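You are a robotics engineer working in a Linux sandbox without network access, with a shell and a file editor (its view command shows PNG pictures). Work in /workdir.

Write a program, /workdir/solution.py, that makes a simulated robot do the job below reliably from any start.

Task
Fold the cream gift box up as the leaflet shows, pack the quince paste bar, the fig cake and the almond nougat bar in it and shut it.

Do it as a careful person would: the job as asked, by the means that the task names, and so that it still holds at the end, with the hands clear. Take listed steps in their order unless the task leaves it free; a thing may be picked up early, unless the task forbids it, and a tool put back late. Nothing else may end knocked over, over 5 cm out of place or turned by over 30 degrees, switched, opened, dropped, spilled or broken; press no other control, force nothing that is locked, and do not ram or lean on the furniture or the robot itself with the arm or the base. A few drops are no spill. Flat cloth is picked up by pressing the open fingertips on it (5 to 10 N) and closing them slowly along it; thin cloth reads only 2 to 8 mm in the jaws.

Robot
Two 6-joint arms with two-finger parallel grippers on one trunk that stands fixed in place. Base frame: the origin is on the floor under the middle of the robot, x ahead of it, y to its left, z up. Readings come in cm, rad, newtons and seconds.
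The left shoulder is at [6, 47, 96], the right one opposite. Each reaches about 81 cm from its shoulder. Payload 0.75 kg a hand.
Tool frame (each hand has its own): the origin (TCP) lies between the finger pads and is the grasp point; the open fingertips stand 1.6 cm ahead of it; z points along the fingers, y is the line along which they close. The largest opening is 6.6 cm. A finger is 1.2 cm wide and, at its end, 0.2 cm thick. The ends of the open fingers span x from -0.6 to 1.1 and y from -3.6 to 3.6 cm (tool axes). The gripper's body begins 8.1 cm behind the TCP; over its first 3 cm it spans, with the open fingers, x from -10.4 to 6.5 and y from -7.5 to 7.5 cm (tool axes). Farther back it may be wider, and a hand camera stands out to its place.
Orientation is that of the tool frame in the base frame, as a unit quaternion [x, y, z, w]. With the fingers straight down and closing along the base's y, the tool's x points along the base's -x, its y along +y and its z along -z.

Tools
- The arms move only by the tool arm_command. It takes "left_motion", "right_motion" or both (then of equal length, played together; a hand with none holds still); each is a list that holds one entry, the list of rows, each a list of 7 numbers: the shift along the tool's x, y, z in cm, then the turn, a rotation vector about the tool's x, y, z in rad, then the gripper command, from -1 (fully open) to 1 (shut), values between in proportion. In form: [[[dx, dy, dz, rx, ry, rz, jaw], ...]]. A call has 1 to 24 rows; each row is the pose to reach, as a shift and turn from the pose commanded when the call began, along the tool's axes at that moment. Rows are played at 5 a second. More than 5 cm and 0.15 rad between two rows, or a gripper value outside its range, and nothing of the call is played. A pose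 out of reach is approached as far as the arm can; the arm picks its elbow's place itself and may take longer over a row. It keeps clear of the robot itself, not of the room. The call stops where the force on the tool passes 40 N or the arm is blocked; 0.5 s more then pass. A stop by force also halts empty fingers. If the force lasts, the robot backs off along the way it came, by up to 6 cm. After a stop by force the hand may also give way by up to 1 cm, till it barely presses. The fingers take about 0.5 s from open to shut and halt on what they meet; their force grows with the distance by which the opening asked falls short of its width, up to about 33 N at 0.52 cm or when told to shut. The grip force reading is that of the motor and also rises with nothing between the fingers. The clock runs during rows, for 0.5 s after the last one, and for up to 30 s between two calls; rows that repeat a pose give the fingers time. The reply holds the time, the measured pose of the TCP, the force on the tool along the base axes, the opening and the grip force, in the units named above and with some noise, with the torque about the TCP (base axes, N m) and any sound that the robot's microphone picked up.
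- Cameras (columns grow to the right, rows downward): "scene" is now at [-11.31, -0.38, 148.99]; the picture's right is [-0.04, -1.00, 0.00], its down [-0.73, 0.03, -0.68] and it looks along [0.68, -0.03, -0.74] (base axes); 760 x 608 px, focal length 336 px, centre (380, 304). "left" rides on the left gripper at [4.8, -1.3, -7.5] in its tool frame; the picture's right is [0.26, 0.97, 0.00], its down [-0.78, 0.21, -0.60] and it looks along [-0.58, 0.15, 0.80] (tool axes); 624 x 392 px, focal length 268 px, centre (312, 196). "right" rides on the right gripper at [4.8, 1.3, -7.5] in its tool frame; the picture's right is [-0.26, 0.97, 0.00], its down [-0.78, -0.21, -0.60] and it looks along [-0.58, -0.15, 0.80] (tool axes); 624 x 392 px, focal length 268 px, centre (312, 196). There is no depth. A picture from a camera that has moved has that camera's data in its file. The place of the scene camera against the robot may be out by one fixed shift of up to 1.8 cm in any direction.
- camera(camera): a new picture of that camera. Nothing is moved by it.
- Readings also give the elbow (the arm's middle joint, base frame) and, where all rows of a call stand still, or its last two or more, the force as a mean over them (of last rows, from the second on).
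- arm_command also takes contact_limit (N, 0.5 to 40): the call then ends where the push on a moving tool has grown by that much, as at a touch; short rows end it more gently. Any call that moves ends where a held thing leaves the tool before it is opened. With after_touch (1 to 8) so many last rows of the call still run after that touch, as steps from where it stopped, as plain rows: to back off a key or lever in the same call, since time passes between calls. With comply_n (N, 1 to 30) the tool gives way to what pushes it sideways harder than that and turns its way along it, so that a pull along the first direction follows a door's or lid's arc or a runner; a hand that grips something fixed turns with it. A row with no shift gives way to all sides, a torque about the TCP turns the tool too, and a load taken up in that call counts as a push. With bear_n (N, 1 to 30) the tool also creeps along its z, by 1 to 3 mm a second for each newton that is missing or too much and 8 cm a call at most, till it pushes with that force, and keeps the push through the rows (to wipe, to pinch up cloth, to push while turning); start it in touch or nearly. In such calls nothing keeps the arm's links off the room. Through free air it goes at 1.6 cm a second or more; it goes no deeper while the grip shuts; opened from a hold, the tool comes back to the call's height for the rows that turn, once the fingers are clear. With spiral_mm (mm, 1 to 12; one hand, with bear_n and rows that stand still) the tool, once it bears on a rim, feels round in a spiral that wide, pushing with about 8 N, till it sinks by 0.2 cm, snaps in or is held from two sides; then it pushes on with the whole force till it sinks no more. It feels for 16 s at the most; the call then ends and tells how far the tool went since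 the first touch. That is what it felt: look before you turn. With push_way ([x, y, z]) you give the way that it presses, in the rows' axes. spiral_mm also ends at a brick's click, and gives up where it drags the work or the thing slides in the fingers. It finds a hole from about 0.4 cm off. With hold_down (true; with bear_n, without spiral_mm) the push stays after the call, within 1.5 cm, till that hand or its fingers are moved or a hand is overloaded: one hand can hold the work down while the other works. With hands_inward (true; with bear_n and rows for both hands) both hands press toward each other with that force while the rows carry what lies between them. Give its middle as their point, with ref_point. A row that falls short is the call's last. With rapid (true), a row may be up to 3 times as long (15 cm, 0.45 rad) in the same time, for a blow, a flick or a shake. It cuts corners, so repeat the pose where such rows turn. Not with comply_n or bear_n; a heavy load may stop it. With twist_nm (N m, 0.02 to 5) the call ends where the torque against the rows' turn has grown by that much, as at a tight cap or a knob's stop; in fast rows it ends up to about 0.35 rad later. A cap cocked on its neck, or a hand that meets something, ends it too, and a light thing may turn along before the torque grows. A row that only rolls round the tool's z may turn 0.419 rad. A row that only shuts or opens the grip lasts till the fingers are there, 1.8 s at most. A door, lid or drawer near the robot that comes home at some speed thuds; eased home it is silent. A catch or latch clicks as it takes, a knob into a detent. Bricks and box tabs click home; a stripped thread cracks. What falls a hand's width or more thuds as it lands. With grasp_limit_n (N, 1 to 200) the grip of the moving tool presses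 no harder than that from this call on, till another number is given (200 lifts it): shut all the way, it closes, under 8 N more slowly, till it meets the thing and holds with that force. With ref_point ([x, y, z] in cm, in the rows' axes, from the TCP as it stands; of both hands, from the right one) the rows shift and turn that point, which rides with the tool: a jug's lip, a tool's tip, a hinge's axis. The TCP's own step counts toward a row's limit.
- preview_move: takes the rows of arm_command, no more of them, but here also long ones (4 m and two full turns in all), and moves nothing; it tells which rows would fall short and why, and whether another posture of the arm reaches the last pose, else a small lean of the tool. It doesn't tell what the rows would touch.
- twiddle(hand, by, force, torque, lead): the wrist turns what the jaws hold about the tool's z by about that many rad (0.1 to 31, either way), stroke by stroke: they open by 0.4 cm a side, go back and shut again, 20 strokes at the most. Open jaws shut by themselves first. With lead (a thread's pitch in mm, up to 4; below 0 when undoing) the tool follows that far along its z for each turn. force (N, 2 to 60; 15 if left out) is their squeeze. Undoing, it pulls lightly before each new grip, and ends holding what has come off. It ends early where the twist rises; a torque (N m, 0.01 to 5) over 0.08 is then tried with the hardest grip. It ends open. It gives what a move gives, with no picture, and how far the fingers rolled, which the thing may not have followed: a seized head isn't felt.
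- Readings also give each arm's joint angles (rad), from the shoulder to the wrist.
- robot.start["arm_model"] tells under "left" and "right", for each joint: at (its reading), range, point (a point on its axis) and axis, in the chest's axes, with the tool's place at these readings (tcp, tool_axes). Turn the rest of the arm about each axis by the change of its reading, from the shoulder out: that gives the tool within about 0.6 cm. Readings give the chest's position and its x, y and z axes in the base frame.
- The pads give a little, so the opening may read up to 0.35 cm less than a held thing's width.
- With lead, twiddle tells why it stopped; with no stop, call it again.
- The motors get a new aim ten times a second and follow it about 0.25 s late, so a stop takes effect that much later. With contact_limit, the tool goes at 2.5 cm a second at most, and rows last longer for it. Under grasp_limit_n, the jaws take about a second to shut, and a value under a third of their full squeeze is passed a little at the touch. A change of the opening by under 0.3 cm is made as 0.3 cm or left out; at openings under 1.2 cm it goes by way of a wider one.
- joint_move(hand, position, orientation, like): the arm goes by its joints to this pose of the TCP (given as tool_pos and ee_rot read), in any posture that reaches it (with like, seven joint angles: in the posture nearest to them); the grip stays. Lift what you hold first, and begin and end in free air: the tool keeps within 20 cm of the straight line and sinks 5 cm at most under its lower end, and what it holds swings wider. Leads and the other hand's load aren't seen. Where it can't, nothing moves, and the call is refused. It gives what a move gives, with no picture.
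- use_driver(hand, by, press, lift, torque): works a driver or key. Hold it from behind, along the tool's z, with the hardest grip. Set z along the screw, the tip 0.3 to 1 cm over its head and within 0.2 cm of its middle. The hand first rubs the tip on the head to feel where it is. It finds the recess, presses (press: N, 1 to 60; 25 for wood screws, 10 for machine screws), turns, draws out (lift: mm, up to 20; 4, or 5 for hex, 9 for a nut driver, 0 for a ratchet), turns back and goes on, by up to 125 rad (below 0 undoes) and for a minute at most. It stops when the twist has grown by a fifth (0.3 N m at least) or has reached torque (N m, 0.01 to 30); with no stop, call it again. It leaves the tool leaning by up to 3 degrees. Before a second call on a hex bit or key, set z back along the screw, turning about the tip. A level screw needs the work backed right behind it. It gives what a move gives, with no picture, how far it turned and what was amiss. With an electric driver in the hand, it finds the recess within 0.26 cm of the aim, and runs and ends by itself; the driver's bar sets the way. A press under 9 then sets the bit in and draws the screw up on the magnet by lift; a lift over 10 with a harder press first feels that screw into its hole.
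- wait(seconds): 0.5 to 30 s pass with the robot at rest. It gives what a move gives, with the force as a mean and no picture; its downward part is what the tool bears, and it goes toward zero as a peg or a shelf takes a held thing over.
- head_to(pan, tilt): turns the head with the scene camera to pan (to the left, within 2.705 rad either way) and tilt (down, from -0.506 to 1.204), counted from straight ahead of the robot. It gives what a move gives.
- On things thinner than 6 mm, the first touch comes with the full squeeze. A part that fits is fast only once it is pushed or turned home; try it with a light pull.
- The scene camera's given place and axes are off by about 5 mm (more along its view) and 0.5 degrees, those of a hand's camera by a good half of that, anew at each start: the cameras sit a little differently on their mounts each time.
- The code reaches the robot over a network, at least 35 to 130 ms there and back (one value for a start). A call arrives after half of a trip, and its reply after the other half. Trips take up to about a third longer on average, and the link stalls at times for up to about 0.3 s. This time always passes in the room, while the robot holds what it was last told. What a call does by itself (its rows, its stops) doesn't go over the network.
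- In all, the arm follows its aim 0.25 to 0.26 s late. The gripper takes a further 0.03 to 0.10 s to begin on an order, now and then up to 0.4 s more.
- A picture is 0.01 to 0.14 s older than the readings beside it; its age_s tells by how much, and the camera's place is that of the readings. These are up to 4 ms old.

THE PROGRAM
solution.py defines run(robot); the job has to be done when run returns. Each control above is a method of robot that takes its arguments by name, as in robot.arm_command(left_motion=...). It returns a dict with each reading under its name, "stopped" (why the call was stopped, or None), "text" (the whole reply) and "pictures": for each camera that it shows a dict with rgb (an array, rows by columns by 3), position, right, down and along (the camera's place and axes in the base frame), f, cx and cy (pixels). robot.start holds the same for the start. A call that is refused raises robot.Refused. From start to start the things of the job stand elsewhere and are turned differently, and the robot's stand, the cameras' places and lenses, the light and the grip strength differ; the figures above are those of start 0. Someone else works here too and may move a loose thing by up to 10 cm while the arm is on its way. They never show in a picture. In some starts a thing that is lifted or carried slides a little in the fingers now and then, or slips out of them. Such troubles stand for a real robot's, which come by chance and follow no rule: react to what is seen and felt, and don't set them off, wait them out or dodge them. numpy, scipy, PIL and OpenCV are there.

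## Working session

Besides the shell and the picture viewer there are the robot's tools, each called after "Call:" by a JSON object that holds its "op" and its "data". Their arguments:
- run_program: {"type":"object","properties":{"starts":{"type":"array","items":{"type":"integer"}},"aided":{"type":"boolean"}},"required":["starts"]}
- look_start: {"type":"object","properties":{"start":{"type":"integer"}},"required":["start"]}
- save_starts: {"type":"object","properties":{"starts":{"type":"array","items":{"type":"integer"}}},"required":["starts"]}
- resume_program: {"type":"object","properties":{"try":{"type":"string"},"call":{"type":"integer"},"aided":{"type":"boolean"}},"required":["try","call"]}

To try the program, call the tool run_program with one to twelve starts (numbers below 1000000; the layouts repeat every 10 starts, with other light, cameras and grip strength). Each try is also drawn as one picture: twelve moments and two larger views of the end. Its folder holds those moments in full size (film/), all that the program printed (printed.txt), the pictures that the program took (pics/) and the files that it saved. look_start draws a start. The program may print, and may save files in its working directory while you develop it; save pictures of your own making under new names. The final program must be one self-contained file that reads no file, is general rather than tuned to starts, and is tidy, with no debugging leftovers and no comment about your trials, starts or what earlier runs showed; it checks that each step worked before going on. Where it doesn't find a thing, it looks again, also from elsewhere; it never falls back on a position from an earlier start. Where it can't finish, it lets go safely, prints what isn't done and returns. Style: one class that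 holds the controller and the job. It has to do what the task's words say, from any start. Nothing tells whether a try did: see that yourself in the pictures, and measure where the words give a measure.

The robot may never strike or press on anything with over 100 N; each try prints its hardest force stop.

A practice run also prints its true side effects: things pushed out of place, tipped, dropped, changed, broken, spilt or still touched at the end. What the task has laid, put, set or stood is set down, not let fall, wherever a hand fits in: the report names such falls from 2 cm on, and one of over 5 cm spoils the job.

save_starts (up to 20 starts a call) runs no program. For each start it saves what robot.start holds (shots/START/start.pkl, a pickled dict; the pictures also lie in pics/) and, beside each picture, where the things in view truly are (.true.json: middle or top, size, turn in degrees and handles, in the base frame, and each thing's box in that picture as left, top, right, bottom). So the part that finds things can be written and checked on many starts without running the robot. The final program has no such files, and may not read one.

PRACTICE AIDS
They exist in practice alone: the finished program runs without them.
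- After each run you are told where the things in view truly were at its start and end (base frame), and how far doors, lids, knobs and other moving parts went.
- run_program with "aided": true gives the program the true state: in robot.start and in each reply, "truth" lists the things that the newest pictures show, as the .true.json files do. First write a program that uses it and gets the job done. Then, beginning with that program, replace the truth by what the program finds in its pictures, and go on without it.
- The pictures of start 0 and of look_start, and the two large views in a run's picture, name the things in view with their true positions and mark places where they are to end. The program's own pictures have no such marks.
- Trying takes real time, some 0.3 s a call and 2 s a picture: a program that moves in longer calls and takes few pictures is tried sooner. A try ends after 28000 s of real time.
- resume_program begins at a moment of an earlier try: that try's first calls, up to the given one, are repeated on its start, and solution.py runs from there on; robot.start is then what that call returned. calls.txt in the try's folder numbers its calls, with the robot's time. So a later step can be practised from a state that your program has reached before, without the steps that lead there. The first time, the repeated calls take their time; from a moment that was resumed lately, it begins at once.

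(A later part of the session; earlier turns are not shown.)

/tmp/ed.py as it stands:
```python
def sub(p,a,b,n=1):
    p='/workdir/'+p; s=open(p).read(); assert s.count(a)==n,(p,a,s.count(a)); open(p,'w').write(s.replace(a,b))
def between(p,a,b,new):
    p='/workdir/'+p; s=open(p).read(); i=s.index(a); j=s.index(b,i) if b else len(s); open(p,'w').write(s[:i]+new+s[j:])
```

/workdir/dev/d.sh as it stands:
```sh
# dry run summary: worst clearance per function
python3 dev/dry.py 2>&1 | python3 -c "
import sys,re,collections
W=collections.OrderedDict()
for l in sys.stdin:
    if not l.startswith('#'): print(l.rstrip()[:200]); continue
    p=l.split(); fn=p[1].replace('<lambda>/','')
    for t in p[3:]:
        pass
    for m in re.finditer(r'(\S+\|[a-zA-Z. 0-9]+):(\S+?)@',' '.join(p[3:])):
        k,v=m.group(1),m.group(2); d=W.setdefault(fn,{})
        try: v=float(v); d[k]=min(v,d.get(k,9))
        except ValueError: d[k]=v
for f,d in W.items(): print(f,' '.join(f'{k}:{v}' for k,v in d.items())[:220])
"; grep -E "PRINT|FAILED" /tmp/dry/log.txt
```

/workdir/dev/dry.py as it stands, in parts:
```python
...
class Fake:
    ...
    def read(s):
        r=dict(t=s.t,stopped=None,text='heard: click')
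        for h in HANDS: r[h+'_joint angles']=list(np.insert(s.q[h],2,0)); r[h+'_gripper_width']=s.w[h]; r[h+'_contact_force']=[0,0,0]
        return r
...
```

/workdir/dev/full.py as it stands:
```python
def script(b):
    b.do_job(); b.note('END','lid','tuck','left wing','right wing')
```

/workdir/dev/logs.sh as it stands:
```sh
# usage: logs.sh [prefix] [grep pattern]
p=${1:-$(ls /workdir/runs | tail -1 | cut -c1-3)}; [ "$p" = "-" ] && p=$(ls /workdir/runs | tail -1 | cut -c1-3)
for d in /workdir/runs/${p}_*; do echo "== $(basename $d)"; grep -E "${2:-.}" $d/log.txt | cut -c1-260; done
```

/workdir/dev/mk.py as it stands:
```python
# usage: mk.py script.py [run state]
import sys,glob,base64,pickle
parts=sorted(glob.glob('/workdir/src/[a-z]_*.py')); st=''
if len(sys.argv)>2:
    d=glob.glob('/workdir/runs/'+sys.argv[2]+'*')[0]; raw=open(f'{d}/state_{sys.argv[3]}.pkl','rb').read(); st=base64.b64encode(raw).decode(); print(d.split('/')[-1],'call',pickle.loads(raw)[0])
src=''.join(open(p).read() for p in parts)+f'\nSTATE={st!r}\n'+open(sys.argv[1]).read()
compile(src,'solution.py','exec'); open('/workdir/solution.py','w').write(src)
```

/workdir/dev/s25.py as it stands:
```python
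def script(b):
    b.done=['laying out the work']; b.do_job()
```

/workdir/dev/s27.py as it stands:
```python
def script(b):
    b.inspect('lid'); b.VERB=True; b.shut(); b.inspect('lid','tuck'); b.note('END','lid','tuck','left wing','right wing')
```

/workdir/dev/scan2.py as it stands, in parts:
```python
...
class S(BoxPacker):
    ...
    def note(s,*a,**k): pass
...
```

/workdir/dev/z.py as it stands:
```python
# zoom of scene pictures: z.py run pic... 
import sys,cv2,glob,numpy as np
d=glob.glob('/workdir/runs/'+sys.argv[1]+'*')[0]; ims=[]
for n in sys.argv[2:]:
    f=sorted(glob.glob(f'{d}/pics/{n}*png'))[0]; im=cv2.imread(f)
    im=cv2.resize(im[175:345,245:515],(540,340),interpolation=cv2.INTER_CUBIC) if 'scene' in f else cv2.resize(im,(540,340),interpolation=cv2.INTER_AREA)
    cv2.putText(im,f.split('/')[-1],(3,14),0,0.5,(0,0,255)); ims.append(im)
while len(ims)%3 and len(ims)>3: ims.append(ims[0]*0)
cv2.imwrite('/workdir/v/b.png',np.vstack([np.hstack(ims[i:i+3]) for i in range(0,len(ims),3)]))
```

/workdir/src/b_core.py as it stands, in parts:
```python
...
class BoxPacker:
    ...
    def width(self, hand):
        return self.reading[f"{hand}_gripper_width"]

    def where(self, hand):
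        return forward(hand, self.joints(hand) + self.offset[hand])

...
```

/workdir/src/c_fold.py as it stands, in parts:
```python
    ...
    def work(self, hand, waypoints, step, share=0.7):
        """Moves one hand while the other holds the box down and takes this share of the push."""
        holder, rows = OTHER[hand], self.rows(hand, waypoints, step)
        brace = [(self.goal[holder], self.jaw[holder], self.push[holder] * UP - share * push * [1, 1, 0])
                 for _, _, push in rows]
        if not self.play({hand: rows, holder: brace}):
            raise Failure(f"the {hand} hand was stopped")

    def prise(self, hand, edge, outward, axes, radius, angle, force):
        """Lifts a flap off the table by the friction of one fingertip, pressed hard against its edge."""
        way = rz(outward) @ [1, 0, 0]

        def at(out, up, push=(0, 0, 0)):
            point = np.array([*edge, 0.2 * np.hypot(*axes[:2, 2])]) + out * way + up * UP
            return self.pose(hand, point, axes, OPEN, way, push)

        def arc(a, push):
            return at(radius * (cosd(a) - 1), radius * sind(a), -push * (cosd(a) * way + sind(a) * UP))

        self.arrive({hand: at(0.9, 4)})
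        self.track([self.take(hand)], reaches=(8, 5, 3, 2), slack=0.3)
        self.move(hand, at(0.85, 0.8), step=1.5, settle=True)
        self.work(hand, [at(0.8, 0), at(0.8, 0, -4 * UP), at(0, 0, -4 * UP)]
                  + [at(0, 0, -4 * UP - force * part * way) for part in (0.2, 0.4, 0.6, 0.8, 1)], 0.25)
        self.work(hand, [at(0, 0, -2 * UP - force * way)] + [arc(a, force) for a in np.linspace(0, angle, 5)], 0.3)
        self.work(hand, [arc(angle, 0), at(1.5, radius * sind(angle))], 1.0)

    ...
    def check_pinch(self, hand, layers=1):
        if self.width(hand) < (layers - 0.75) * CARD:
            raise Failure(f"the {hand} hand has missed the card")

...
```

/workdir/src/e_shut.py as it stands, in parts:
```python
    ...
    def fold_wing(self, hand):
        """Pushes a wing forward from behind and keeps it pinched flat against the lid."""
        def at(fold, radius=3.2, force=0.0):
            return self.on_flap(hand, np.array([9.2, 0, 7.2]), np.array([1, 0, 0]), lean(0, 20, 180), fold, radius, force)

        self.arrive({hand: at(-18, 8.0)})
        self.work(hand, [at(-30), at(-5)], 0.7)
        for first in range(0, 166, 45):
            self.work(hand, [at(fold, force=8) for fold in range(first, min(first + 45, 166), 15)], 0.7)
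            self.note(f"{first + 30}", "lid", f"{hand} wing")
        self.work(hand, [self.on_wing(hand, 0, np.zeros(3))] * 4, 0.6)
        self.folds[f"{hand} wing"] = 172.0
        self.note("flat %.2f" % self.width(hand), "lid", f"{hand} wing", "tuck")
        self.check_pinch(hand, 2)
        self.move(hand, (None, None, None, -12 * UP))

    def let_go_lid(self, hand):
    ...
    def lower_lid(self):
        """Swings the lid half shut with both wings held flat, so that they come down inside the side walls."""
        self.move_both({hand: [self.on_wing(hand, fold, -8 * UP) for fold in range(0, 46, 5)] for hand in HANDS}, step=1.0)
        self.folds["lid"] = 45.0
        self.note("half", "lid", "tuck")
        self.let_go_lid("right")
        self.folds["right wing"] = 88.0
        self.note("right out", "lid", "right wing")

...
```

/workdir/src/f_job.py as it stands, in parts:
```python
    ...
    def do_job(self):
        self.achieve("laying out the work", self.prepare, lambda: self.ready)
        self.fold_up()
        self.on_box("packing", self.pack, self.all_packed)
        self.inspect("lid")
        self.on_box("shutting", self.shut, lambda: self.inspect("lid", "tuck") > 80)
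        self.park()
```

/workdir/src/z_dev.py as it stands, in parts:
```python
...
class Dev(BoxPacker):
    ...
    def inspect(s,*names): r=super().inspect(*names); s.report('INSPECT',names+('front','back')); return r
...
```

```bash
cd /workdir && sh dev/logs.sh
```

```text
== 071_start9
#605 976s    INSPECT at [37.7 -0.4] err [-0.11  0.17] 0.4 front:88/89 back:88/? lid:5/2
#613 990s    pinched 0.19 lid:5 tuck:1 box [37.8, -0.6, 74.1] -90.0 F [2 2 0] [ 4 -3  1]
#615 992s    held lid:0 tuck:1 Lwing:17 box [37.8, -0.6, 74.2] -90.0 F [ 2  1 -1] [ 2 -6 13]
#620 1005s       w goal [-12.36   6.69  12.63] err [-0.03  0.23 -0.07] rot [ 0.  -0.1  0.3] push [0. 0. 0.] F [ 3.  7. -6.] holder err [0.06 0.36 0.04] [ 2. -4. 12.]
#621 1006s       w goal [-12.12   5.73  12.63] err [ 0.63 -1.01 -0.22] rot [-0.1  0.5 -2. ] push [ 4. -7.  0.] F [-0.  9. -6.] holder err [0.03 0.52 0.01] [ 3. -6. 14.]
#622 1006s    30 lid:-2 Lwing:49 box [37.5, -0.9, 74.2] -88.0 F [ 0  9 -5] [ 3 -5 13]
#623 1008s       w goal [-10.32   4.89  12.63] err [ 1.25 -1.34  0.04] rot [ 0.5  0.1 -2.3] push [ 8. -2.  0.] F [-5. -3. -1.] holder err [0.03 0.43 0.02] [ 4. -4. 12.]
#624 1008s    75 lid:-1 Lwing:96 box [37.5, -0.9, 74.2] -88.0 F [-4 -2  0] [ 3 -3 12]
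#625 1010s       w goal [-7.86  4.94 12.63] err [ 0.58 -0.11  0.27] rot [ 0.3 -0.6 -0.2] push [7. 4. 0.] F [-4. -6.  4.] holder err [ 0.04  0.39 -0.  ] [ 4.  4. 12.]
#626 1010s    120 lid:-1 Lwing:131 box [37.5, -0.9, 74.2] -88.0 F [-3 -6  3] [ 3  4 12]
#627 1011s       w goal [-6.19  5.84 12.63] err [-0.48  1.1   0.3 ] rot [ 0.4 -0.1  1.7] push [2. 8. 0.] F [ -8. -11.   4.] holder err [-0.05  0.07  0.03] [-0.  7. 12.]
#628 1011s    165 lid:1 Lwing:172 box [38.1, -0.3, 74.2] -92.0 F [ -7 -11   4] [ 0  6 12]
#629 1013s       w goal [-6.2   5.65 12.63] err [-0.26  0.36  0.18] rot [ 1.1 -0.   0.5] push [0. 0. 0.] F [ 1.  4. -0.] holder err [0.05 0.22 0.06] [ 0. -0. 12.]
#630 1013s    flat 0.61 lid:1 Lwing:172 tuck:0 box [38.0, -0.5, 74.2] -91.0 F [1 3 0] [ 0  0 12]
#632 1018s       w goal [ 4.8   4.   17.55] err [-0.    0.09  0.01] rot [-1.1 -0.2 -0.1] push [ 0. -2. -3.] F [3. 0. 7.] holder err [-0.27  0.18  0.21] [-0. -1. 11.]
#633 1018s    60 lid:2 tuck:56 box [38.2, -0.6, 74.2] -90.0 F [ 0 -1 11] [2 0 7]
#634 1020s       w goal [ 4.8   4.09 15.51] err [ 0.01  0.07 -0.33] rot [-1.6 -0.6  0.2] push [-0.  2. -2.] F [ 5. -8.  7.] holder err [-0.36  0.26  0.2 ] [1. 5. 9.]
#635 1020s    125 lid:2 tuck:121 box [38.3, -0.6, 74.2] -89.0 F [1 4 8] [ 5 -8  6]
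#636 1024s       w goal [ 4.8   4.09 17.69] err [ 0.07 -0.03 -0.15] rot [-0.3 -0.4 -0.2] push [0. 0. 0.] F [-1.  0. -2.] holder err [-0.29  0.08  0.19] [-1.  1. 11.]
#638 1026s    rest lid:2 tuck:52 box [38.3, -0.6, 74.1] -89.0 F [ 0  1 11] [-3  6 -5]
#642 1034s       w goal [12.36  6.69 12.63] err [0.17 0.03 0.13] rot [ 0.2  0.1 -0.1] push [0. 0. 0.] F [-4. 10. -6.] holder err [-0.32  0.03  0.13] [-1.  0. 11.]
#643 1036s       w goal [12.12  5.73 12.63] err [-0.91 -1.6  -0.16] rot [-0.  -0.3  3. ] push [-4. -7.  0.] F [ 1.  9. -6.] holder err [-0.3   0.25  0.19] [-4. -1.  9.]
#644 1036s    30 lid:2 Rwing:65 box [38.2, -0.6, 74.2] -90.0 F [-3  0  9] [ 1  9 -5]
#645 1037s       w goal [10.32  4.89 12.63] err [-0.67 -0.9   0.28] rot [0.1 0.1 1.8] push [-8. -2.  0.] F [ 5. -4. -1.] holder err [-0.32  0.25  0.14] [-5.  3.  9.]
#646 1037s    75 lid:2 Rwing:35 box [38.2, -0.6, 74.1] -90.0 F [-4  2  9] [ 5 -4 -1]
#647 1039s       w goal [ 7.86  4.94 12.63] err [-0.54 -0.04  0.55] rot [0.4 0.5 0.1] push [-7.  4.  0.] F [ 4. -7.  4.] holder err [-0.21 -0.02  0.11] [-2.  6.  8.]
#648 1039s    120 lid:2 Rwing:35 box [38.2, -0.6, 74.1] -90.0 F [-1  5  8] [ 3 -7  3]
#649 1040s       w goal [ 6.19  5.84 12.63] err [0.55 1.02 0.61] rot [ 0.1  0.4 -1.7] push [-2.  8.  0.] F [  5. -11.   4.] holder err [-0.09 -0.39  0.1 ] [-2.  4. 11.]
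#650 1040s    165 lid:2 Rwing:16 box [38.2, -1.0, 74.2] -88.0 F [-1  3 10] [  4 -10   3]
#651 1042s       w goal [ 6.2   5.65 12.63] err [0.5  0.66 0.46] rot [ 1.7 -0.  -0.5] push [0. 0. 0.] F [-3. 11. -4.] holder err [-0.09 -0.32  0.06] [-4. -4. 11.]
#652 1042s    flat 0.24 lid:1 Rwing:15 tuck:52 box [38.3, -1.1, 74.1] -86.0 F [-3 -3 10] [-3 10 -4]
#652 1042s FAILED Traceback (most recent call last):
  File "solution.py", line 1627, in run
    try: script(b)
         ~~~~~~^^^
  File "solution.py", line 1632, in script
    b.inspect('lid'); b.VERB=True; b.shut(); b.inspect('lid','tuck'); b.note('END','lid','tuck','left wing','right wing')
                                   ~~~~~~^^
  File "solution.py", line 1449, in shut
    self.fold_wing("right")
    ~~~~~~~~~~~~~~^^^^^^^^^
  File "solution.py", line 1384, in fold_wing
    self.check_pinch(hand, 2)
    ~~~~~~~~~~~~~~~~^^^^^^^^^
  File "solution.py", line 958, in check_pinch
    raise Failure(f"the {hand} hand has missed the card")
<run_path>.Failure: the right hand has missed the card
```

```bash
cd /workdir && python3 - <<'E'
exec(open('/tmp/ed.py').read())
sub('src/e_shut.py','at(fold, force=8) for','at(fold, force=2) for')
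sub('src/e_shut.py','def at(fold, radius=3.2, force=0.0):\n            return self.on_flap','def at(fold, radius=2.7, force=0.0):\n            return self.on_flap')
sub('src/e_shut.py','''        self.folds[f"{hand} wing"] = 172.0
        self.note("flat %.2f" % self.width(hand), "lid", f"{hand} wing", "tuck")
        self.check_pinch(hand, 2)
''','''        self.note("flat %.2f" % self.width(hand), "lid", f"{hand} wing", "tuck")
        self.check_pinch(hand, 2)
        self.folds[f"{hand} wing"] = 103.0
''')
sub('src/e_shut.py','''        self.folds["right wing"] = 88.0
''','')
sub('src/f_job.py','lambda: self.inspect("lid", "tuck") > 80)','lambda: self.inspect("lid") > 80)')
E
sed -i "s/b.inspect('lid','tuck')/b.inspect('lid')/" dev/s27.py; python3 dev/mk.py dev/s27.py 068_start9 packing
```

```text
068_start9 call 599
```

Call:
{"op": "resume_program", "data": {"try": "068_start9", "call": 599, "aided": true}}

```text
start 9: the program ran to its end; ended at 1011 s after 31 calls; force stops 0; side effects: gift flap is still touched; gift lid is still touched; picture: runs/072_start9/film.png
truly, at the start (base frame, cm): cream gift box middle [32.5, 8.6, 74.1], turned -163.0 degrees; quince paste bar middle [30.5, 33.7, 75.0], turned -8.0 degrees; cream gift box inside top [32.6, 8.3, 74.3], turned -163.0 degrees; fig cake middle [51.5, 35.0, 75.0], turned -149.0 degrees; almond nougat bar middle [42.2, -29.0, 75.0], turned 20.0 degrees; cream gift box right lid wing middle [26.9, -10.7, 74.1], turned to 0.0 degrees (shut 90.0, open 0.0); cream gift box right back ear middle [23.0, -3.0, 74.1], turned to 0.0 degrees (shut 90.0, open 0.0); cream gift box lid middle [37.5, -7.2, 74.1], turned to -0.0 degrees (shut 90.0, open 0.0); cream gift box back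 wall middle [35.0, 0.6, 74.1], turned to -0.0 degrees (shut 90.0, open 0.0); cream gift box right outer wall middle [20.1, 4.7, 74.1], turned to -0.0 degrees (shut 90.0, open 0.0); cream gift box tuck flap middle [39.9, -14.8, 74.1], turned to -0.0 degrees (shut 90.0, open 0.0); cream gift box left lid wing middle [48.1, -4.0, 74.1], turned to 0.0 degrees (shut 90.0, open 0.0); cream gift box left back ear middle [46.9, 4.5, 74.1], turned to 0.0 degrees (shut 90.0, open 0.0); cream gift box front wall middle [30.0, 16.6, 74.1], turned to 0.0 degrees (shut 90.0, open 0.0); cream gift box left outer wall middle [44.9, 12.5, 74.1], turned to -0.0 degrees (shut 90.0, open 0.0); cream gift box left front ear middle [41.9, 20.3, 74.1], turned to -0.0 degrees (shut 90.0, open 0.0)
truly, at the end (base frame, cm): cream gift box middle [37.4, -0.9, 74.2], turned -87.0 degrees; quince paste bar middle [37.2, 4.5, 75.4], turned 1.0 degrees; cream gift box inside top [37.8, -0.9, 74.3], turned -87.0 degrees; fig cake middle [37.7, -0.2, 75.4], turned -176.0 degrees; almond nougat bar middle [38.0, -5.9, 75.4], turned 3.0 degrees; cream gift box left lid wing middle [41.6, 10.1, 85.2], turned to 33.8 degrees (shut 90.0, open 0.0); cream gift box tuck flap middle [43.4, -0.6, 92.9], turned to 0.4 degrees (shut 90.0, open 0.0); cream gift box lid middle [43.3, -0.6, 85.0], turned to -0.2 degrees (shut 90.0, open 0.0); cream gift box right lid wing middle [43.9, -11.7, 85.2], turned to 0.1 degrees (shut 90.0, open 0.0); cream gift box left wall top middle [36.9, 9.1, 79.5], turned to 80.5 degrees (shut 90.0, open 0.0); cream gift box left inner wall middle [36.9, 8.7, 77.0], turned to 98.6 degrees (shut 90.0, open 0.0); cream gift box left outer wall middle [36.9, 9.4, 76.8], turned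 to 89.5 degrees (shut 90.0, open 0.0); cream gift box back wall middle [43.2, -0.6, 76.8], turned to 89.6 degrees (shut 90.0, open 0.0); cream gift box right wall top middle [38.0, -11.0, 79.5], turned to 81.4 degrees (shut 90.0, open 0.0); cream gift box right back ear middle [41.2, -10.8, 76.7], turned to 89.5 degrees (shut 90.0, open 0.0); cream gift box right inner wall middle [37.9, -10.6, 76.9], turned to 97.7 degrees (shut 90.0, open 0.0)
truly, parts that move: cream gift box right lid wing turns from 90 (shut) to 0 (open) degrees: 0 at the start, 0 to 0.1 on the way, 0.1 at the end; cream gift box right back ear turns from 90 (shut) to 0 (open) degrees: 0 at the start, 0 to 89.5 on the way, 89.5 at the end; cream gift box lid turns from 90 (shut) to 0 (open) degrees: -0 at the start, -0.2 to 5.7 on the way, -0.2 at the end; cream gift box back wall turns from 90 (shut) to 0 (open) degrees: -0 at the start, -0 to 89.7 on the way, 89.6 at the end; cream gift box right outer wall turns from 90 (shut) to 0 (open) degrees: -0 at the start, -0 to 89.5 on the way, 89.5 at the end; cream gift box tuck flap turns from 90 (shut) to 0 (open) degrees: -0 at the start, -0 to 0.4 on the way, 0.4 at the end; cream gift box left lid wing turns from 90 (shut) to 0 (open) degrees: 0 at the start, 0 to 62.6 on the way, 33.8 at the end; cream gift box left back ear turns from 90 (shut) to 0 (open) degrees: 0 at the start, 0 to 89.5 on the way, 89.5 at the end
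```

```bash
cd /workdir && sh dev/logs.sh | grep -v ' w goal'
```

```text
== 072_start9
#605 976s    INSPECT at [37.7 -0.4] err [-0.1   0.18] 0.3 front:88/89 back:88/? lid:5/2
#613 990s    pinched 0.19 lid:6 tuck:0 box [37.8, -0.6, 74.1] -90.0 F [ 3  1 -1] [ 4 -6  2]
#615 992s    held lid:0 tuck:0 Lwing:17 box [37.8, -0.6, 74.2] -90.0 F [2 2 0] [ 3 -5 12]
#622 1006s    30 lid:0 Lwing:30 box [37.8, -0.6, 74.2] -90.0 F [ 1  9 -7] [ 2 -3 12]
#624 1007s    75 lid:0 Lwing:57 box [37.7, -0.7, 74.2] -89.0 F [-5  0 -1] [ 0  0 13]
#626 1009s    120 lid:0 Lwing:57 box [37.6, -0.8, 74.2] -88.0 F [-9 -1  3] [ 3 -2 13]
#628 1010s    165 lid:0 Lwing:34 box [37.5, -0.9, 74.2] -87.0 F [-7 -4  2] [ 1  0 14]
#630 1011s    flat 0.00 lid:0 Lwing:34 tuck:0 box [37.4, -0.9, 74.2] -87.0 F [-6 -4  3] [ 2 -1 12]
#630 1011s FAILED Traceback (most recent call last):
  File "solution.py", line 1626, in run
    try: script(b)
         ~~~~~~^^^
  File "solution.py", line 1631, in script
    b.inspect('lid'); b.VERB=True; b.shut(); b.inspect('lid'); b.note('END','lid','tuck','left wing','right wing')
                                   ~~~~~~^^
  File "solution.py", line 1446, in shut
    self.fold_wing("left")
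    ~~~~~~~~~~~~~~^^^^^^^^
  File "solution.py", line 1383, in fold_wing
    self.check_pinch(hand, 2)
    ~~~~~~~~~~~~~~~~^^^^^^^^^
  File "solution.py", line 958, in check_pinch
    raise Failure(f"the {hand} hand has missed the card")
<run_path>.Failure: the left hand has missed the card
```

```bash
cd /workdir && sh dev/logs.sh | grep ' w goal'; ls runs/072_start9/pics | grep png | tr '\n' ' '; python3 dev/z.py 072 $(ls runs/072_start9/pics | grep scene.png | tail -6 | cut -c1-3)
```

```text
#620 1005s       w goal [-11.86   6.67  12.63] err [ 0.05 -0.03 -0.08] rot [-0.   0.1 -0.2] push [0. 0. 0.] F [ 3.  8. -6.] holder err [-0.01  0.27 -0.07] [ 1. -3. 12.]
#621 1006s       w goal [-11.69   5.85  12.63] err [-0.25  0.23 -0.11] rot [-0.1  0.1  0.3] push [ 1. -2.  0.] F [ 1. 10. -8.] holder err [-0.    0.26 -0.08] [ 3. -3. 12.]
#623 1007s       w goal [-10.19   5.13  12.63] err [-0.71  0.82  0.07] rot [0.6 0.  1. ] push [ 2. -1.  0.] F [-6. -0. -1.] holder err [-0.04  0.27  0.01] [ 1.  1. 13.]
#625 1009s       w goal [-8.11  5.16 12.63] err [-1.9   2.07 -0.04] rot [0.5 0.2 3. ] push [2. 1. 0.] F [-10.  -2.   3.] holder err [-0.02  0.2  -0.03] [ 4. -2. 13.]
#627 1010s       w goal [-6.67  5.91 12.63] err [-1.27  1.53  0.06] rot [0.3 0.2 2.3] push [1. 2. 0.] F [-7. -4.  3.] holder err [-0.02  0.14 -0.04] [ 2.  1. 14.]
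#629 1011s       w goal [-6.2   5.65 12.63] err [-0.73  1.03 -0.05] rot [0.1 0.3 1.4] push [0. 0. 0.] F [-7. -5.  3.] holder err [-0.02  0.14 -0.04] [ 2. -2. 12.]
657_scene.png 661_scene.png 662_left.png 663_right.png 668_scene.png 671_scene.png 673_scene.png 680_scene.png 682_scene.png 684_scene.png 686_scene.png 688_scene.png 
```

View /workdir/v/b.png

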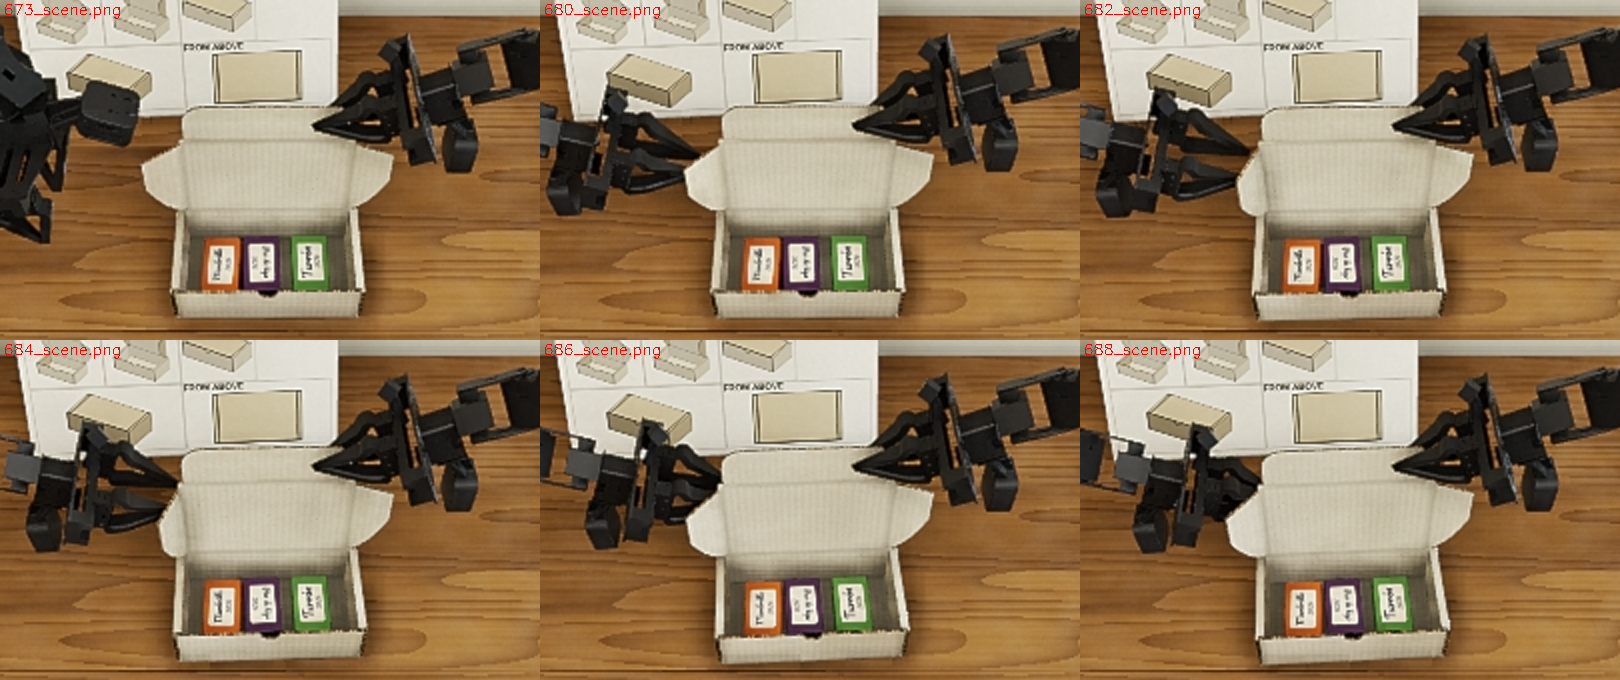

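```bash
cd /workdir && python3 - <<'E'
exec(open('/tmp/ed.py').read())
sub('src/c_fold.py','''    def prise(self''','''    def follow(self, hand, waypoints):
        """Like work, but halts at each waypoint and adds to the push what it takes to keep the soft arm on its way."""
        extra = np.zeros(3)
        for tip, axes, jaw, push in waypoints:
            self.work(hand, [(tip, axes, jaw, push + extra)], 0.7)
            extra = np.clip(extra + 2.0 * (tip - self.where(hand)[0]), -6, 6)

    def prise(self''')
between('src/e_shut.py','        for first in range(0, 166, 45):','        self.work(hand, [self.on_wing','''        self.follow(hand, [at(fold, force=min(2 + fold / 20, 4.5)) for fold in range(10, 166, 14)])
        self.note("165", "lid", f"{hand} wing")
''')
sub('src/e_shut.py','def at(fold, radius=2.7, force=0.0):\n            return self.on_flap','def at(fold, radius=3.0, force=0.0):\n            return self.on_flap')
E
python3 dev/mk.py dev/s27.py 068_start9 packing
```

```text
068_start9 call 599
```

Call:
{"op": "resume_program", "data": {"try": "068_start9", "call": 599, "aided": true}}

```text
start 9: the program ran to its end; ended at 1107 s after 99 calls; force stops 0; side effects: none; picture: runs/073_start9/film.png
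truly, at the start (base frame, cm): cream gift box middle [32.5, 8.6, 74.1], turned -163.0 degrees; quince paste bar middle [30.5, 33.7, 75.0], turned -8.0 degrees; cream gift box inside top [32.6, 8.3, 74.3], turned -163.0 degrees; fig cake middle [51.5, 35.0, 75.0], turned -149.0 degrees; almond nougat bar middle [42.2, -29.0, 75.0], turned 20.0 degrees; cream gift box right lid wing middle [26.9, -10.7, 74.1], turned to 0.0 degrees (shut 90.0, open 0.0); cream gift box right back ear middle [23.0, -3.0, 74.1], turned to 0.0 degrees (shut 90.0, open 0.0); cream gift box lid middle [37.5, -7.2, 74.1], turned to -0.0 degrees (shut 90.0, open 0.0); cream gift box back wall middle [35.0, 0.6, 74.1], turned to -0.0 degrees (shut 90.0, open 0.0); cream gift box right outer wall middle [20.1, 4.7, 74.1], turned to -0.0 degrees (shut 90.0, open 0.0); cream gift box tuck flap middle [39.9, -14.8, 74.1], turned to -0.0 degrees (shut 90.0, open 0.0); cream gift box left lid wing middle [48.1, -4.0, 74.1], turned to 0.0 degrees (shut 90.0, open 0.0); cream gift box left back ear middle [46.9, 4.5, 74.1], turned to 0.0 degrees (shut 90.0, open 0.0); cream gift box front wall middle [30.0, 16.6, 74.1], turned to 0.0 degrees (shut 90.0, open 0.0); cream gift box left outer wall middle [44.9, 12.5, 74.1], turned to -0.0 degrees (shut 90.0, open 0.0); cream gift box left front ear middle [41.9, 20.3, 74.1], turned to -0.0 degrees (shut 90.0, open 0.0)
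truly, at the end (base frame, cm): cream gift box left wall top middle [37.7, 9.9, 79.5], turned to 80.6 degrees (shut 90.0, open 0.0); cream gift box right wall top middle [40.0, -10.0, 79.5], turned to 81.5 degrees (shut 90.0, open 0.0); cream gift box left outer wall middle [37.6, 10.2, 76.8], turned to 89.5 degrees (shut 90.0, open 0.0); cream gift box left inner wall middle [37.7, 9.5, 77.0], turned to 98.6 degrees (shut 90.0, open 0.0); cream gift box left lid wing middle [37.8, 8.6, 77.3], turned to 103.3 degrees (shut 90.0, open 0.0); cream gift box right outer wall middle [40.0, -10.4, 76.8], turned to 89.5 degrees (shut 90.0, open 0.0); cream gift box right inner wall middle [40.0, -9.7, 76.9], turned to 97.7 degrees (shut 90.0, open 0.0); cream gift box right lid wing middle [39.8, -8.9, 77.3], turned to 100.6 degrees (shut 90.0, open 0.0); cream gift box lid middle [38.9, -0.1, 79.2], turned to 91.0 degrees (shut 90.0, open 0.0); cream gift box front wall middle [33.1, -0.8, 76.8], turned to 89.0 degrees (shut 90.0, open 0.0); cream gift box tuck flap middle [33.4, -0.7, 76.7], turned to 88.5 degrees (shut 90.0, open 0.0); cream gift box back wall middle [44.5, 0.6, 76.8], turned to 91.4 degrees (shut 90.0, open 0.0); leaflet middle [74.6, 11.1, 87.3], turned -86.0 degrees
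truly, parts that move: cream gift box right lid wing turns from 90 (shut) to 0 (open) degrees: 0 at the start, 0 to 172 on the way, 100.6 at the end; cream gift box right back ear turns from 90 (shut) to 0 (open) degrees: 0 at the start, 0 to 89.5 on the way, 89.5 at the end; cream gift box lid turns from 90 (shut) to 0 (open) degrees: -0 at the start, -1 to 91 on the way, 91 at the end; cream gift box back wall turns from 90 (shut) to 0 (open) degrees: -0 at the start, -0 to 91.5 on the way, 91.4 at the end; cream gift box right outer wall turns from 90 (shut) to 0 (open) degrees: -0 at the start, -0 to 89.5 on the way, 89.5 at the end; cream gift box tuck flap turns from 90 (shut) to 0 (open) degrees: -0 at the start, -0 to 123 on the way, 88.5 at the end; cream gift box left lid wing turns from 90 (shut) to 0 (open) degrees: 0 at the start, 0 to 172 on the way, 103.3 at the end; cream gift box left back ear turns from 90 (shut) to 0 (open) degrees: 0 at the start, 0 to 89.5 on the way, 89.5 at the end
```

```bash
cd /workdir && sh dev/logs.sh | cut -c1-170
```

```text
== 073_start9
#605 976s    INSPECT at [37.7 -0.4] err [-0.09  0.18] 0.4 front:88/89 back:88/? lid:5/2
#613 990s    pinched 0.19 lid:5 tuck:0 box [37.8, -0.6, 74.2] -90.0 F [ 0  0 -1] [ 4 -7  1]
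#615 992s    held lid:-1 tuck:1 Lwing:17 box [37.8, -0.6, 74.2] -90.0 F [ 1  0 -1] [ 3 -6 13]
#620 1005s       w goal [-12.16   6.68  12.63] err [ 0.02  0.13 -0.22] rot [-0.1  0.2  0.1] push [0. 0. 0.] F [ 3.  7. -6.] holder err [0.04 0.41 0.  ] [ 2. -4. 13.]
#621 1006s       w goal [-12.21   6.29  12.63] err [ 0.11 -0.16 -0.09] rot [ 0.3  0.  -0.4] push [ 0. -2.  0.] F [ 3.  9. -5.] holder err [0.01 0.46 0.07] [ 2. -4. 13.]
#622 1006s       w goal [-12.06   5.93  12.63] err [-0.06  0.12 -0.03] rot [0.1 0.1 0.3] push [ 1. -3.  0.] F [ 2.  9. -6.] holder err [0.01 0.46 0.07] [ 1. -4. 12.]
#623 1008s       w goal [-11.75   5.59  12.63] err [-0.12  0.13  0.01] rot [0.5 0.  0.2] push [ 2. -3.  0.] F [ 0.  8. -6.] holder err [0.02 0.42 0.05] [ 2. -2. 12.]
#624 1008s       w goal [-11.28   5.31  12.63] err [ 0.12 -0.14  0.  ] rot [ 0.3  0.  -0.5] push [ 4. -3.  0.] F [-1.  6. -5.] holder err [0.02 0.44 0.04] [ 3. -1. 13.]
#625 1010s       w goal [-10.69   5.09  12.63] err [ 0.2  -0.38 -0.07] rot [ 0.3  0.3 -0.9] push [ 4. -2.  0.] F [-4.  0. -3.] holder err [0.01 0.45 0.07] [ 3. -0. 13.]
#626 1010s       w goal [-10.02   4.95  12.63] err [0.02 0.21 0.13] rot [ 0.6 -0.1 -0.1] push [4. 0. 0.] F [-5. -4.  2.] holder err [0.01 0.45 0.07] [ 3. -1. 12.]
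#627 1011s       w goal [-9.29  4.89 12.63] err [0.07 0.13 0.16] rot [ 0.6  0.  -0.1] push [4. 1. 0.] F [-7. -5.  3.] holder err [0.02 0.41 0.06] [ 2.  0. 12.]
#628 1012s       w goal [-8.56  4.93 12.63] err [-0.03  0.36  0.05] rot [ 0.6 -0.   0.2] push [ 4.  2. -0.] F [-6. -5.  2.] holder err [0.02 0.41 0.06] [ 2.  2. 12.]
#629 1014s       w goal [-7.86  5.05 12.63] err [-0.01  0.36 -0.04] rot [ 0.5 -0.   0.2] push [ 3.  2. -0.] F [-6. -7.  4.] holder err [0.02 0.41 0.06] [ 2.  1. 13.]
#630 1015s       w goal [-7.25  5.25 12.63] err [-0.19  0.5   0.03] rot [ 0.6 -0.3  0.5] push [ 3.  2. -0.] F [-6. -7.  3.] holder err [0.03 0.39 0.02] [ 2.  3. 13.]
#631 1016s       w goal [-6.75  5.52 12.63] err [-0.19  0.46  0.04] rot [ 0.6 -0.1  0.5] push [ 2.  2. -0.] F [-6. -6.  4.] holder err [0.03 0.39 0.02] [ 2. -0. 12.]
#632 1016s       w goal [-6.4   5.84 12.63] err [-0.08  0.16 -0.13] rot [0.3 0.1 0.4] push [ 1.  1. -0.] F [-6. -6.  3.] holder err [0.03 0.39 0.02] [ 0.  0. 13.]
#633 1016s    165 lid:0 Lwing:164 box [37.7, -0.7, 74.2] -89.0 F [-5 -6  3] [ 0  0 12]
#634 1018s       w goal [-6.2   5.65 12.63] err [-0.15  0.19 -0.18] rot [0.3 0.2 0.1] push [0. 0. 0.] F [1. 4. 0.] holder err [0.03 0.39 0.02] [ 1. -0. 13.]
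#635 1018s    flat 0.61 lid:0 Lwing:172 tuck:2 box [37.8, -0.6, 74.2] -90.0 F [1 3 0] [ 0  0 13]
#637 1023s       w goal [ 4.8   4.   17.55] err [ 0.03  0.08 -0.03] rot [-0.9 -0.1 -0.1] push [ 0. -2. -3.] F [1. 2. 7.] holder err [-0.19  0.13 -0.14] [-2. -3. 15.]
#638 1023s    60 lid:2 tuck:58 box [37.9, -0.6, 74.2] -89.0 F [-1 -3 14] [1 2 7]
#639 1026s       w goal [ 4.8   4.09 15.51] err [ 0.09  0.35 -0.32] rot [-1.5 -0.2 -0. ] push [-0.  2. -2.] F [ 6. -7.  6.] holder err [-0.19  0.18 -0.18] [ 1.  0. 13.]
#640 1026s    125 lid:1 tuck:123 box [38.1, -0.7, 74.2] -88.0 F [ 0  0 12] [ 5 -7  6]
#641 1029s       w goal [ 4.8   4.09 17.69] err [ 0.07  0.24 -0.08] rot [ 0.4 -0.3 -0.3] push [0. 0. 0.] F [-0.  2. -2.] holder err [-0.19  0.13 -0.18] [-1.  1. 12.]
#643 1031s    rest lid:2 tuck:54 box [38.1, -0.7, 74.1] -89.0 F [-1  0 13] [-5  5 -5]
#647 1040s       w goal [12.16  6.68 12.63] err [0.11 0.31 0.04] rot [-0.3  0.  -0.5] push [0. 0. 0.] F [-3. 10. -7.] holder err [-0.19  0.13 -0.18] [-2. -0. 13.]
#648 1041s       w goal [12.21  6.29 12.63] err [0.02 0.1  0.14] rot [ 0.   0.  -0.1] push [-0. -2.  0.] F [-3.  9. -7.] holder err [-0.19  0.13 -0.18] [-3. -5. 14.]
#649 1042s       w goal [12.06  5.93 12.63] err [0.02 0.13 0.13] rot [-0.3 -0.  -0.1] push [-1. -3. -0.] F [-2. 11. -7.] holder err [-0.12  0.01 -0.2 ] [-5. -6. 14.]
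#650 1044s       w goal [11.75  5.59 12.63] err [ 0.   -0.04  0.13] rot [-0.  -0.1  0.1] push [-2. -4. -1.] F [-1. 12. -6.] holder err [-0.11  0.07 -0.15] [-4. -1. 13.]
#651 1045s       w goal [11.28  5.31 12.63] err [-0.22 -0.44  0.11] rot [0.  0.1 1. ] push [-4. -3. -1.] F [-0. 10. -6.] holder err [-0.13  0.04 -0.19] [-3. -2. 12.]
#652 1046s       w goal [10.69  5.09 12.63] err [ 0.02 -0.2   0.21] rot [0.3 0.1 0.6] push [-4. -1. -1.] F [ 2.  5. -3.] holder err [-0.12  0.07 -0.17] [-2.  2. 13.]
#653 1047s       w goal [10.02  4.95 12.63] err [-0.19 -0.18  0.2 ] rot [0.5 0.1 0.6] push [-4.  0. -1.] F [ 7. -6.  4.] holder err [-0.04 -0.02 -0.17] [-2.  2. 13.]
#654 1048s       w goal [ 9.29  4.89 12.63] err [ 0.22  0.24 -0.13] rot [ 0.1 -0.3 -0.2] push [-4.  2. -2.] F [ 6. -7.  4.] holder err [-0.05  0.01 -0.2 ] [-4.  3. 12.]
#655 1049s       w goal [ 8.56  4.93 12.63] err [0.12 0.12 0.01] rot [-0.1 -0.2  0.1] push [-4.  2. -2.] F [ 6. -7.  4.] holder err [-0.05  0.01 -0.2 ] [-1.  2. 12.]
#656 1050s       w goal [ 7.86  5.05 12.63] err [0.13 0.16 0.09] rot [ 0.3  0.1 -0.2] push [-4.  3. -2.] F [ 6. -8.  4.] holder err [-0.05  0.01 -0.2 ] [-2.  4. 13.]
#657 1052s       w goal [ 7.25  5.25 12.63] err [0.16 0.32 0.01] rot [-0.1 -0.2 -0.5] push [-3.  3. -2.] F [ 6. -8.  4.] holder err [-0.08 -0.03 -0.24] [ 0.  7. 12.]
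#658 1053s       w goal [ 6.75  5.52 12.63] err [0.31 0.38 0.05] rot [ 0.2  0.3 -0.7] push [-3.  3. -2.] F [ 5. -8.  5.] holder err [-0.08 -0.03 -0.24] [ 1.  5. 12.]
#659 1054s       w goal [ 6.4   5.84 12.63] err [ 0.19  0.28 -0.11] rot [-0.  -0.  -0.4] push [-2.  3. -2.] F [ 5. -8.  2.] holder err [-0.08 -0.03 -0.24] [ 1.  4. 11.]
#660 1054s    165 lid:2 Rwing:166 box [38.0, -0.7, 74.1] -89.0 F [ 0  4 10] [ 5 -8  2]
#661 1055s       w goal [ 6.2   5.65 12.63] err [ 0.28  0.38 -0.13] rot [ 0.8  0.  -0.1] push [0. 0. 0.] F [-1.  4. -1.] holder err [-0.16  0.05 -0.17] [ 1.  2. 11.]
#662 1055s    flat 0.63 lid:1 Rwing:172 tuck:54 box [38.1, -0.8, 74.1] -88.0 F [ 0  1 10] [0 4 0]
#667 1059s    half lid:46 tuck:54 box [38.1, -0.8, 74.1] -88.0 F [ 0  2 10] [ 3  0 10]
#669 1063s    right out lid:46 Rwing:101 box [38.1, -0.8, 74.1] -88.0 F [2 0 9] [-2  4 -7]
#669 1063s MARK half
#674 1073s    touch lid:47 tuck:54 box [38.1, -0.8, 74.1] -88.0 F [1 0 9] [-2  0  4]
#676 1077s    bent lid:46 tuck:117 box [38.1, -0.7, 74.1] -88.0 F [3 5 2] [  9 -11   4]
#678 1079s    61 lid:61 tuck:117 box [38.8, -0.3, 74.1] -85.0 F [3 8 8] [-2 -5  3]
#680 1081s    70 lid:68 tuck:117 box [39.0, -0.1, 74.1] -84.0 F [-4  3 13] [-2 -5  2]
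#682 1085s    on top lid:68 tuck:102 box [39.1, -0.2, 74.1] -84.0 F [-4 -2  9] [-2  1  4]
#684 1089s    left out lid:67 tuck:102 Lwing:103 box [38.9, -0.1, 74.1] -83.0 F [ 1  2 -8] [-1  1  5]
#686 1091s    90 lid:89 tuck:91 box [38.9, -0.1, 74.1] -83.0 F [ 0  1 -8] [-1  1  6]
#688 1093s    home lid:91 tuck:88 box [38.8, -0.1, 74.1] -83.0 F [ 0  2 -6] [ 1  2 15]
#690 1095s    free lid:91 tuck:88 Lwing:103 Rwing:101 box [38.8, -0.1, 74.1] -83.0 F [ 1  1 -6] [ 0  0 -6]
#697 1106s    INSPECT at [38.5  0.2] err [-0.34  0.29] -0.3 front:88/89 back:88/91 Lwing:90/103 lid:97/91
#698 1106s    END lid:91 tuck:88 Lwing:103 Rwing:101 box [38.8, -0.1, 74.1] -83.0 F [ 4  2 -2] [ 3 -7  0]
```

View /workdir/runs/073_start9/film.png

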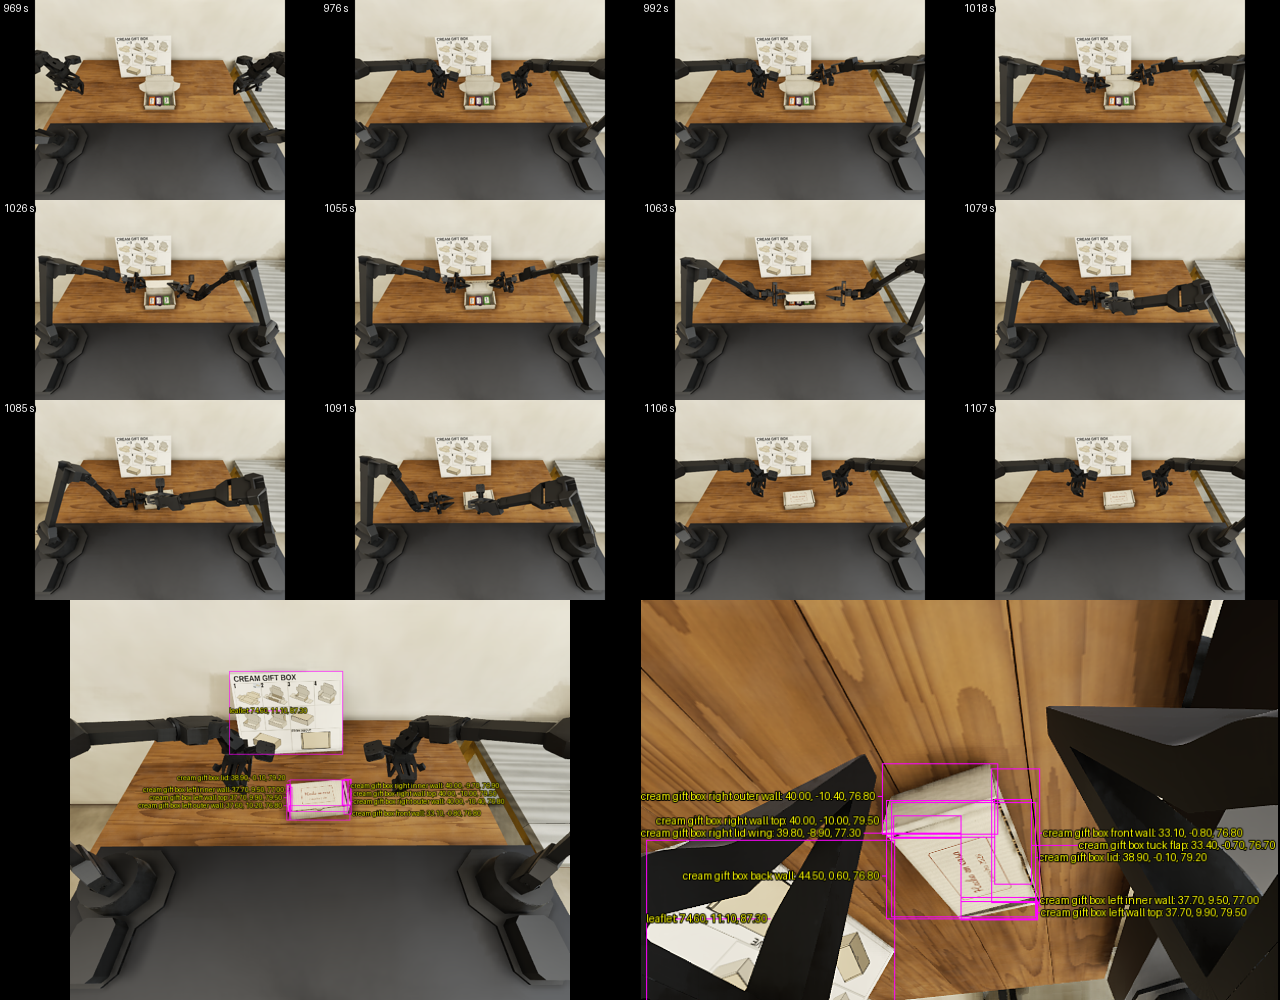

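```bash
cd /workdir && python3 dev/mk.py dev/s25.py 058_start8 ready && FAR=62.5 PARKED=2 ONLY='JOINT|platform' sh dev/d.sh; python3 dev/mk.py dev/full.py
```

```text
058_start8 call 86
dry ok, calls 550 time 654
raise_front R.cam|platform:-0.2
pinch_front/touch R.rail|platform:-0.2 JOINT|right:pitch0.26,tw0.05,roll0.51,sh0.48
fold_front/pinch_front R.rail|platform:0.7
fold_front R.rail|platform:-0.0 JOINT|right:pitch0.24,tw0.78,roll1.11,sh0.93
fold_front/release_front R.rail|platform:0.3 JOINT|right:pitch0.26,tw0.18,roll0.36,sh0.46
fold_back/pinch_front R.rail|platform:0.7 JOINT|right:pitch0.27,tw0.03,roll0.51,sh0.47
fold_back L.rail|platform:0.6
recentre/pinch_front R.rail|platform:0.7 JOINT|right:pitch0.27,tw0.03,roll0.51,sh0.47
raise_side JOINT|right:pitch0.25,tw0.27,roll0.85,sh0.48
```

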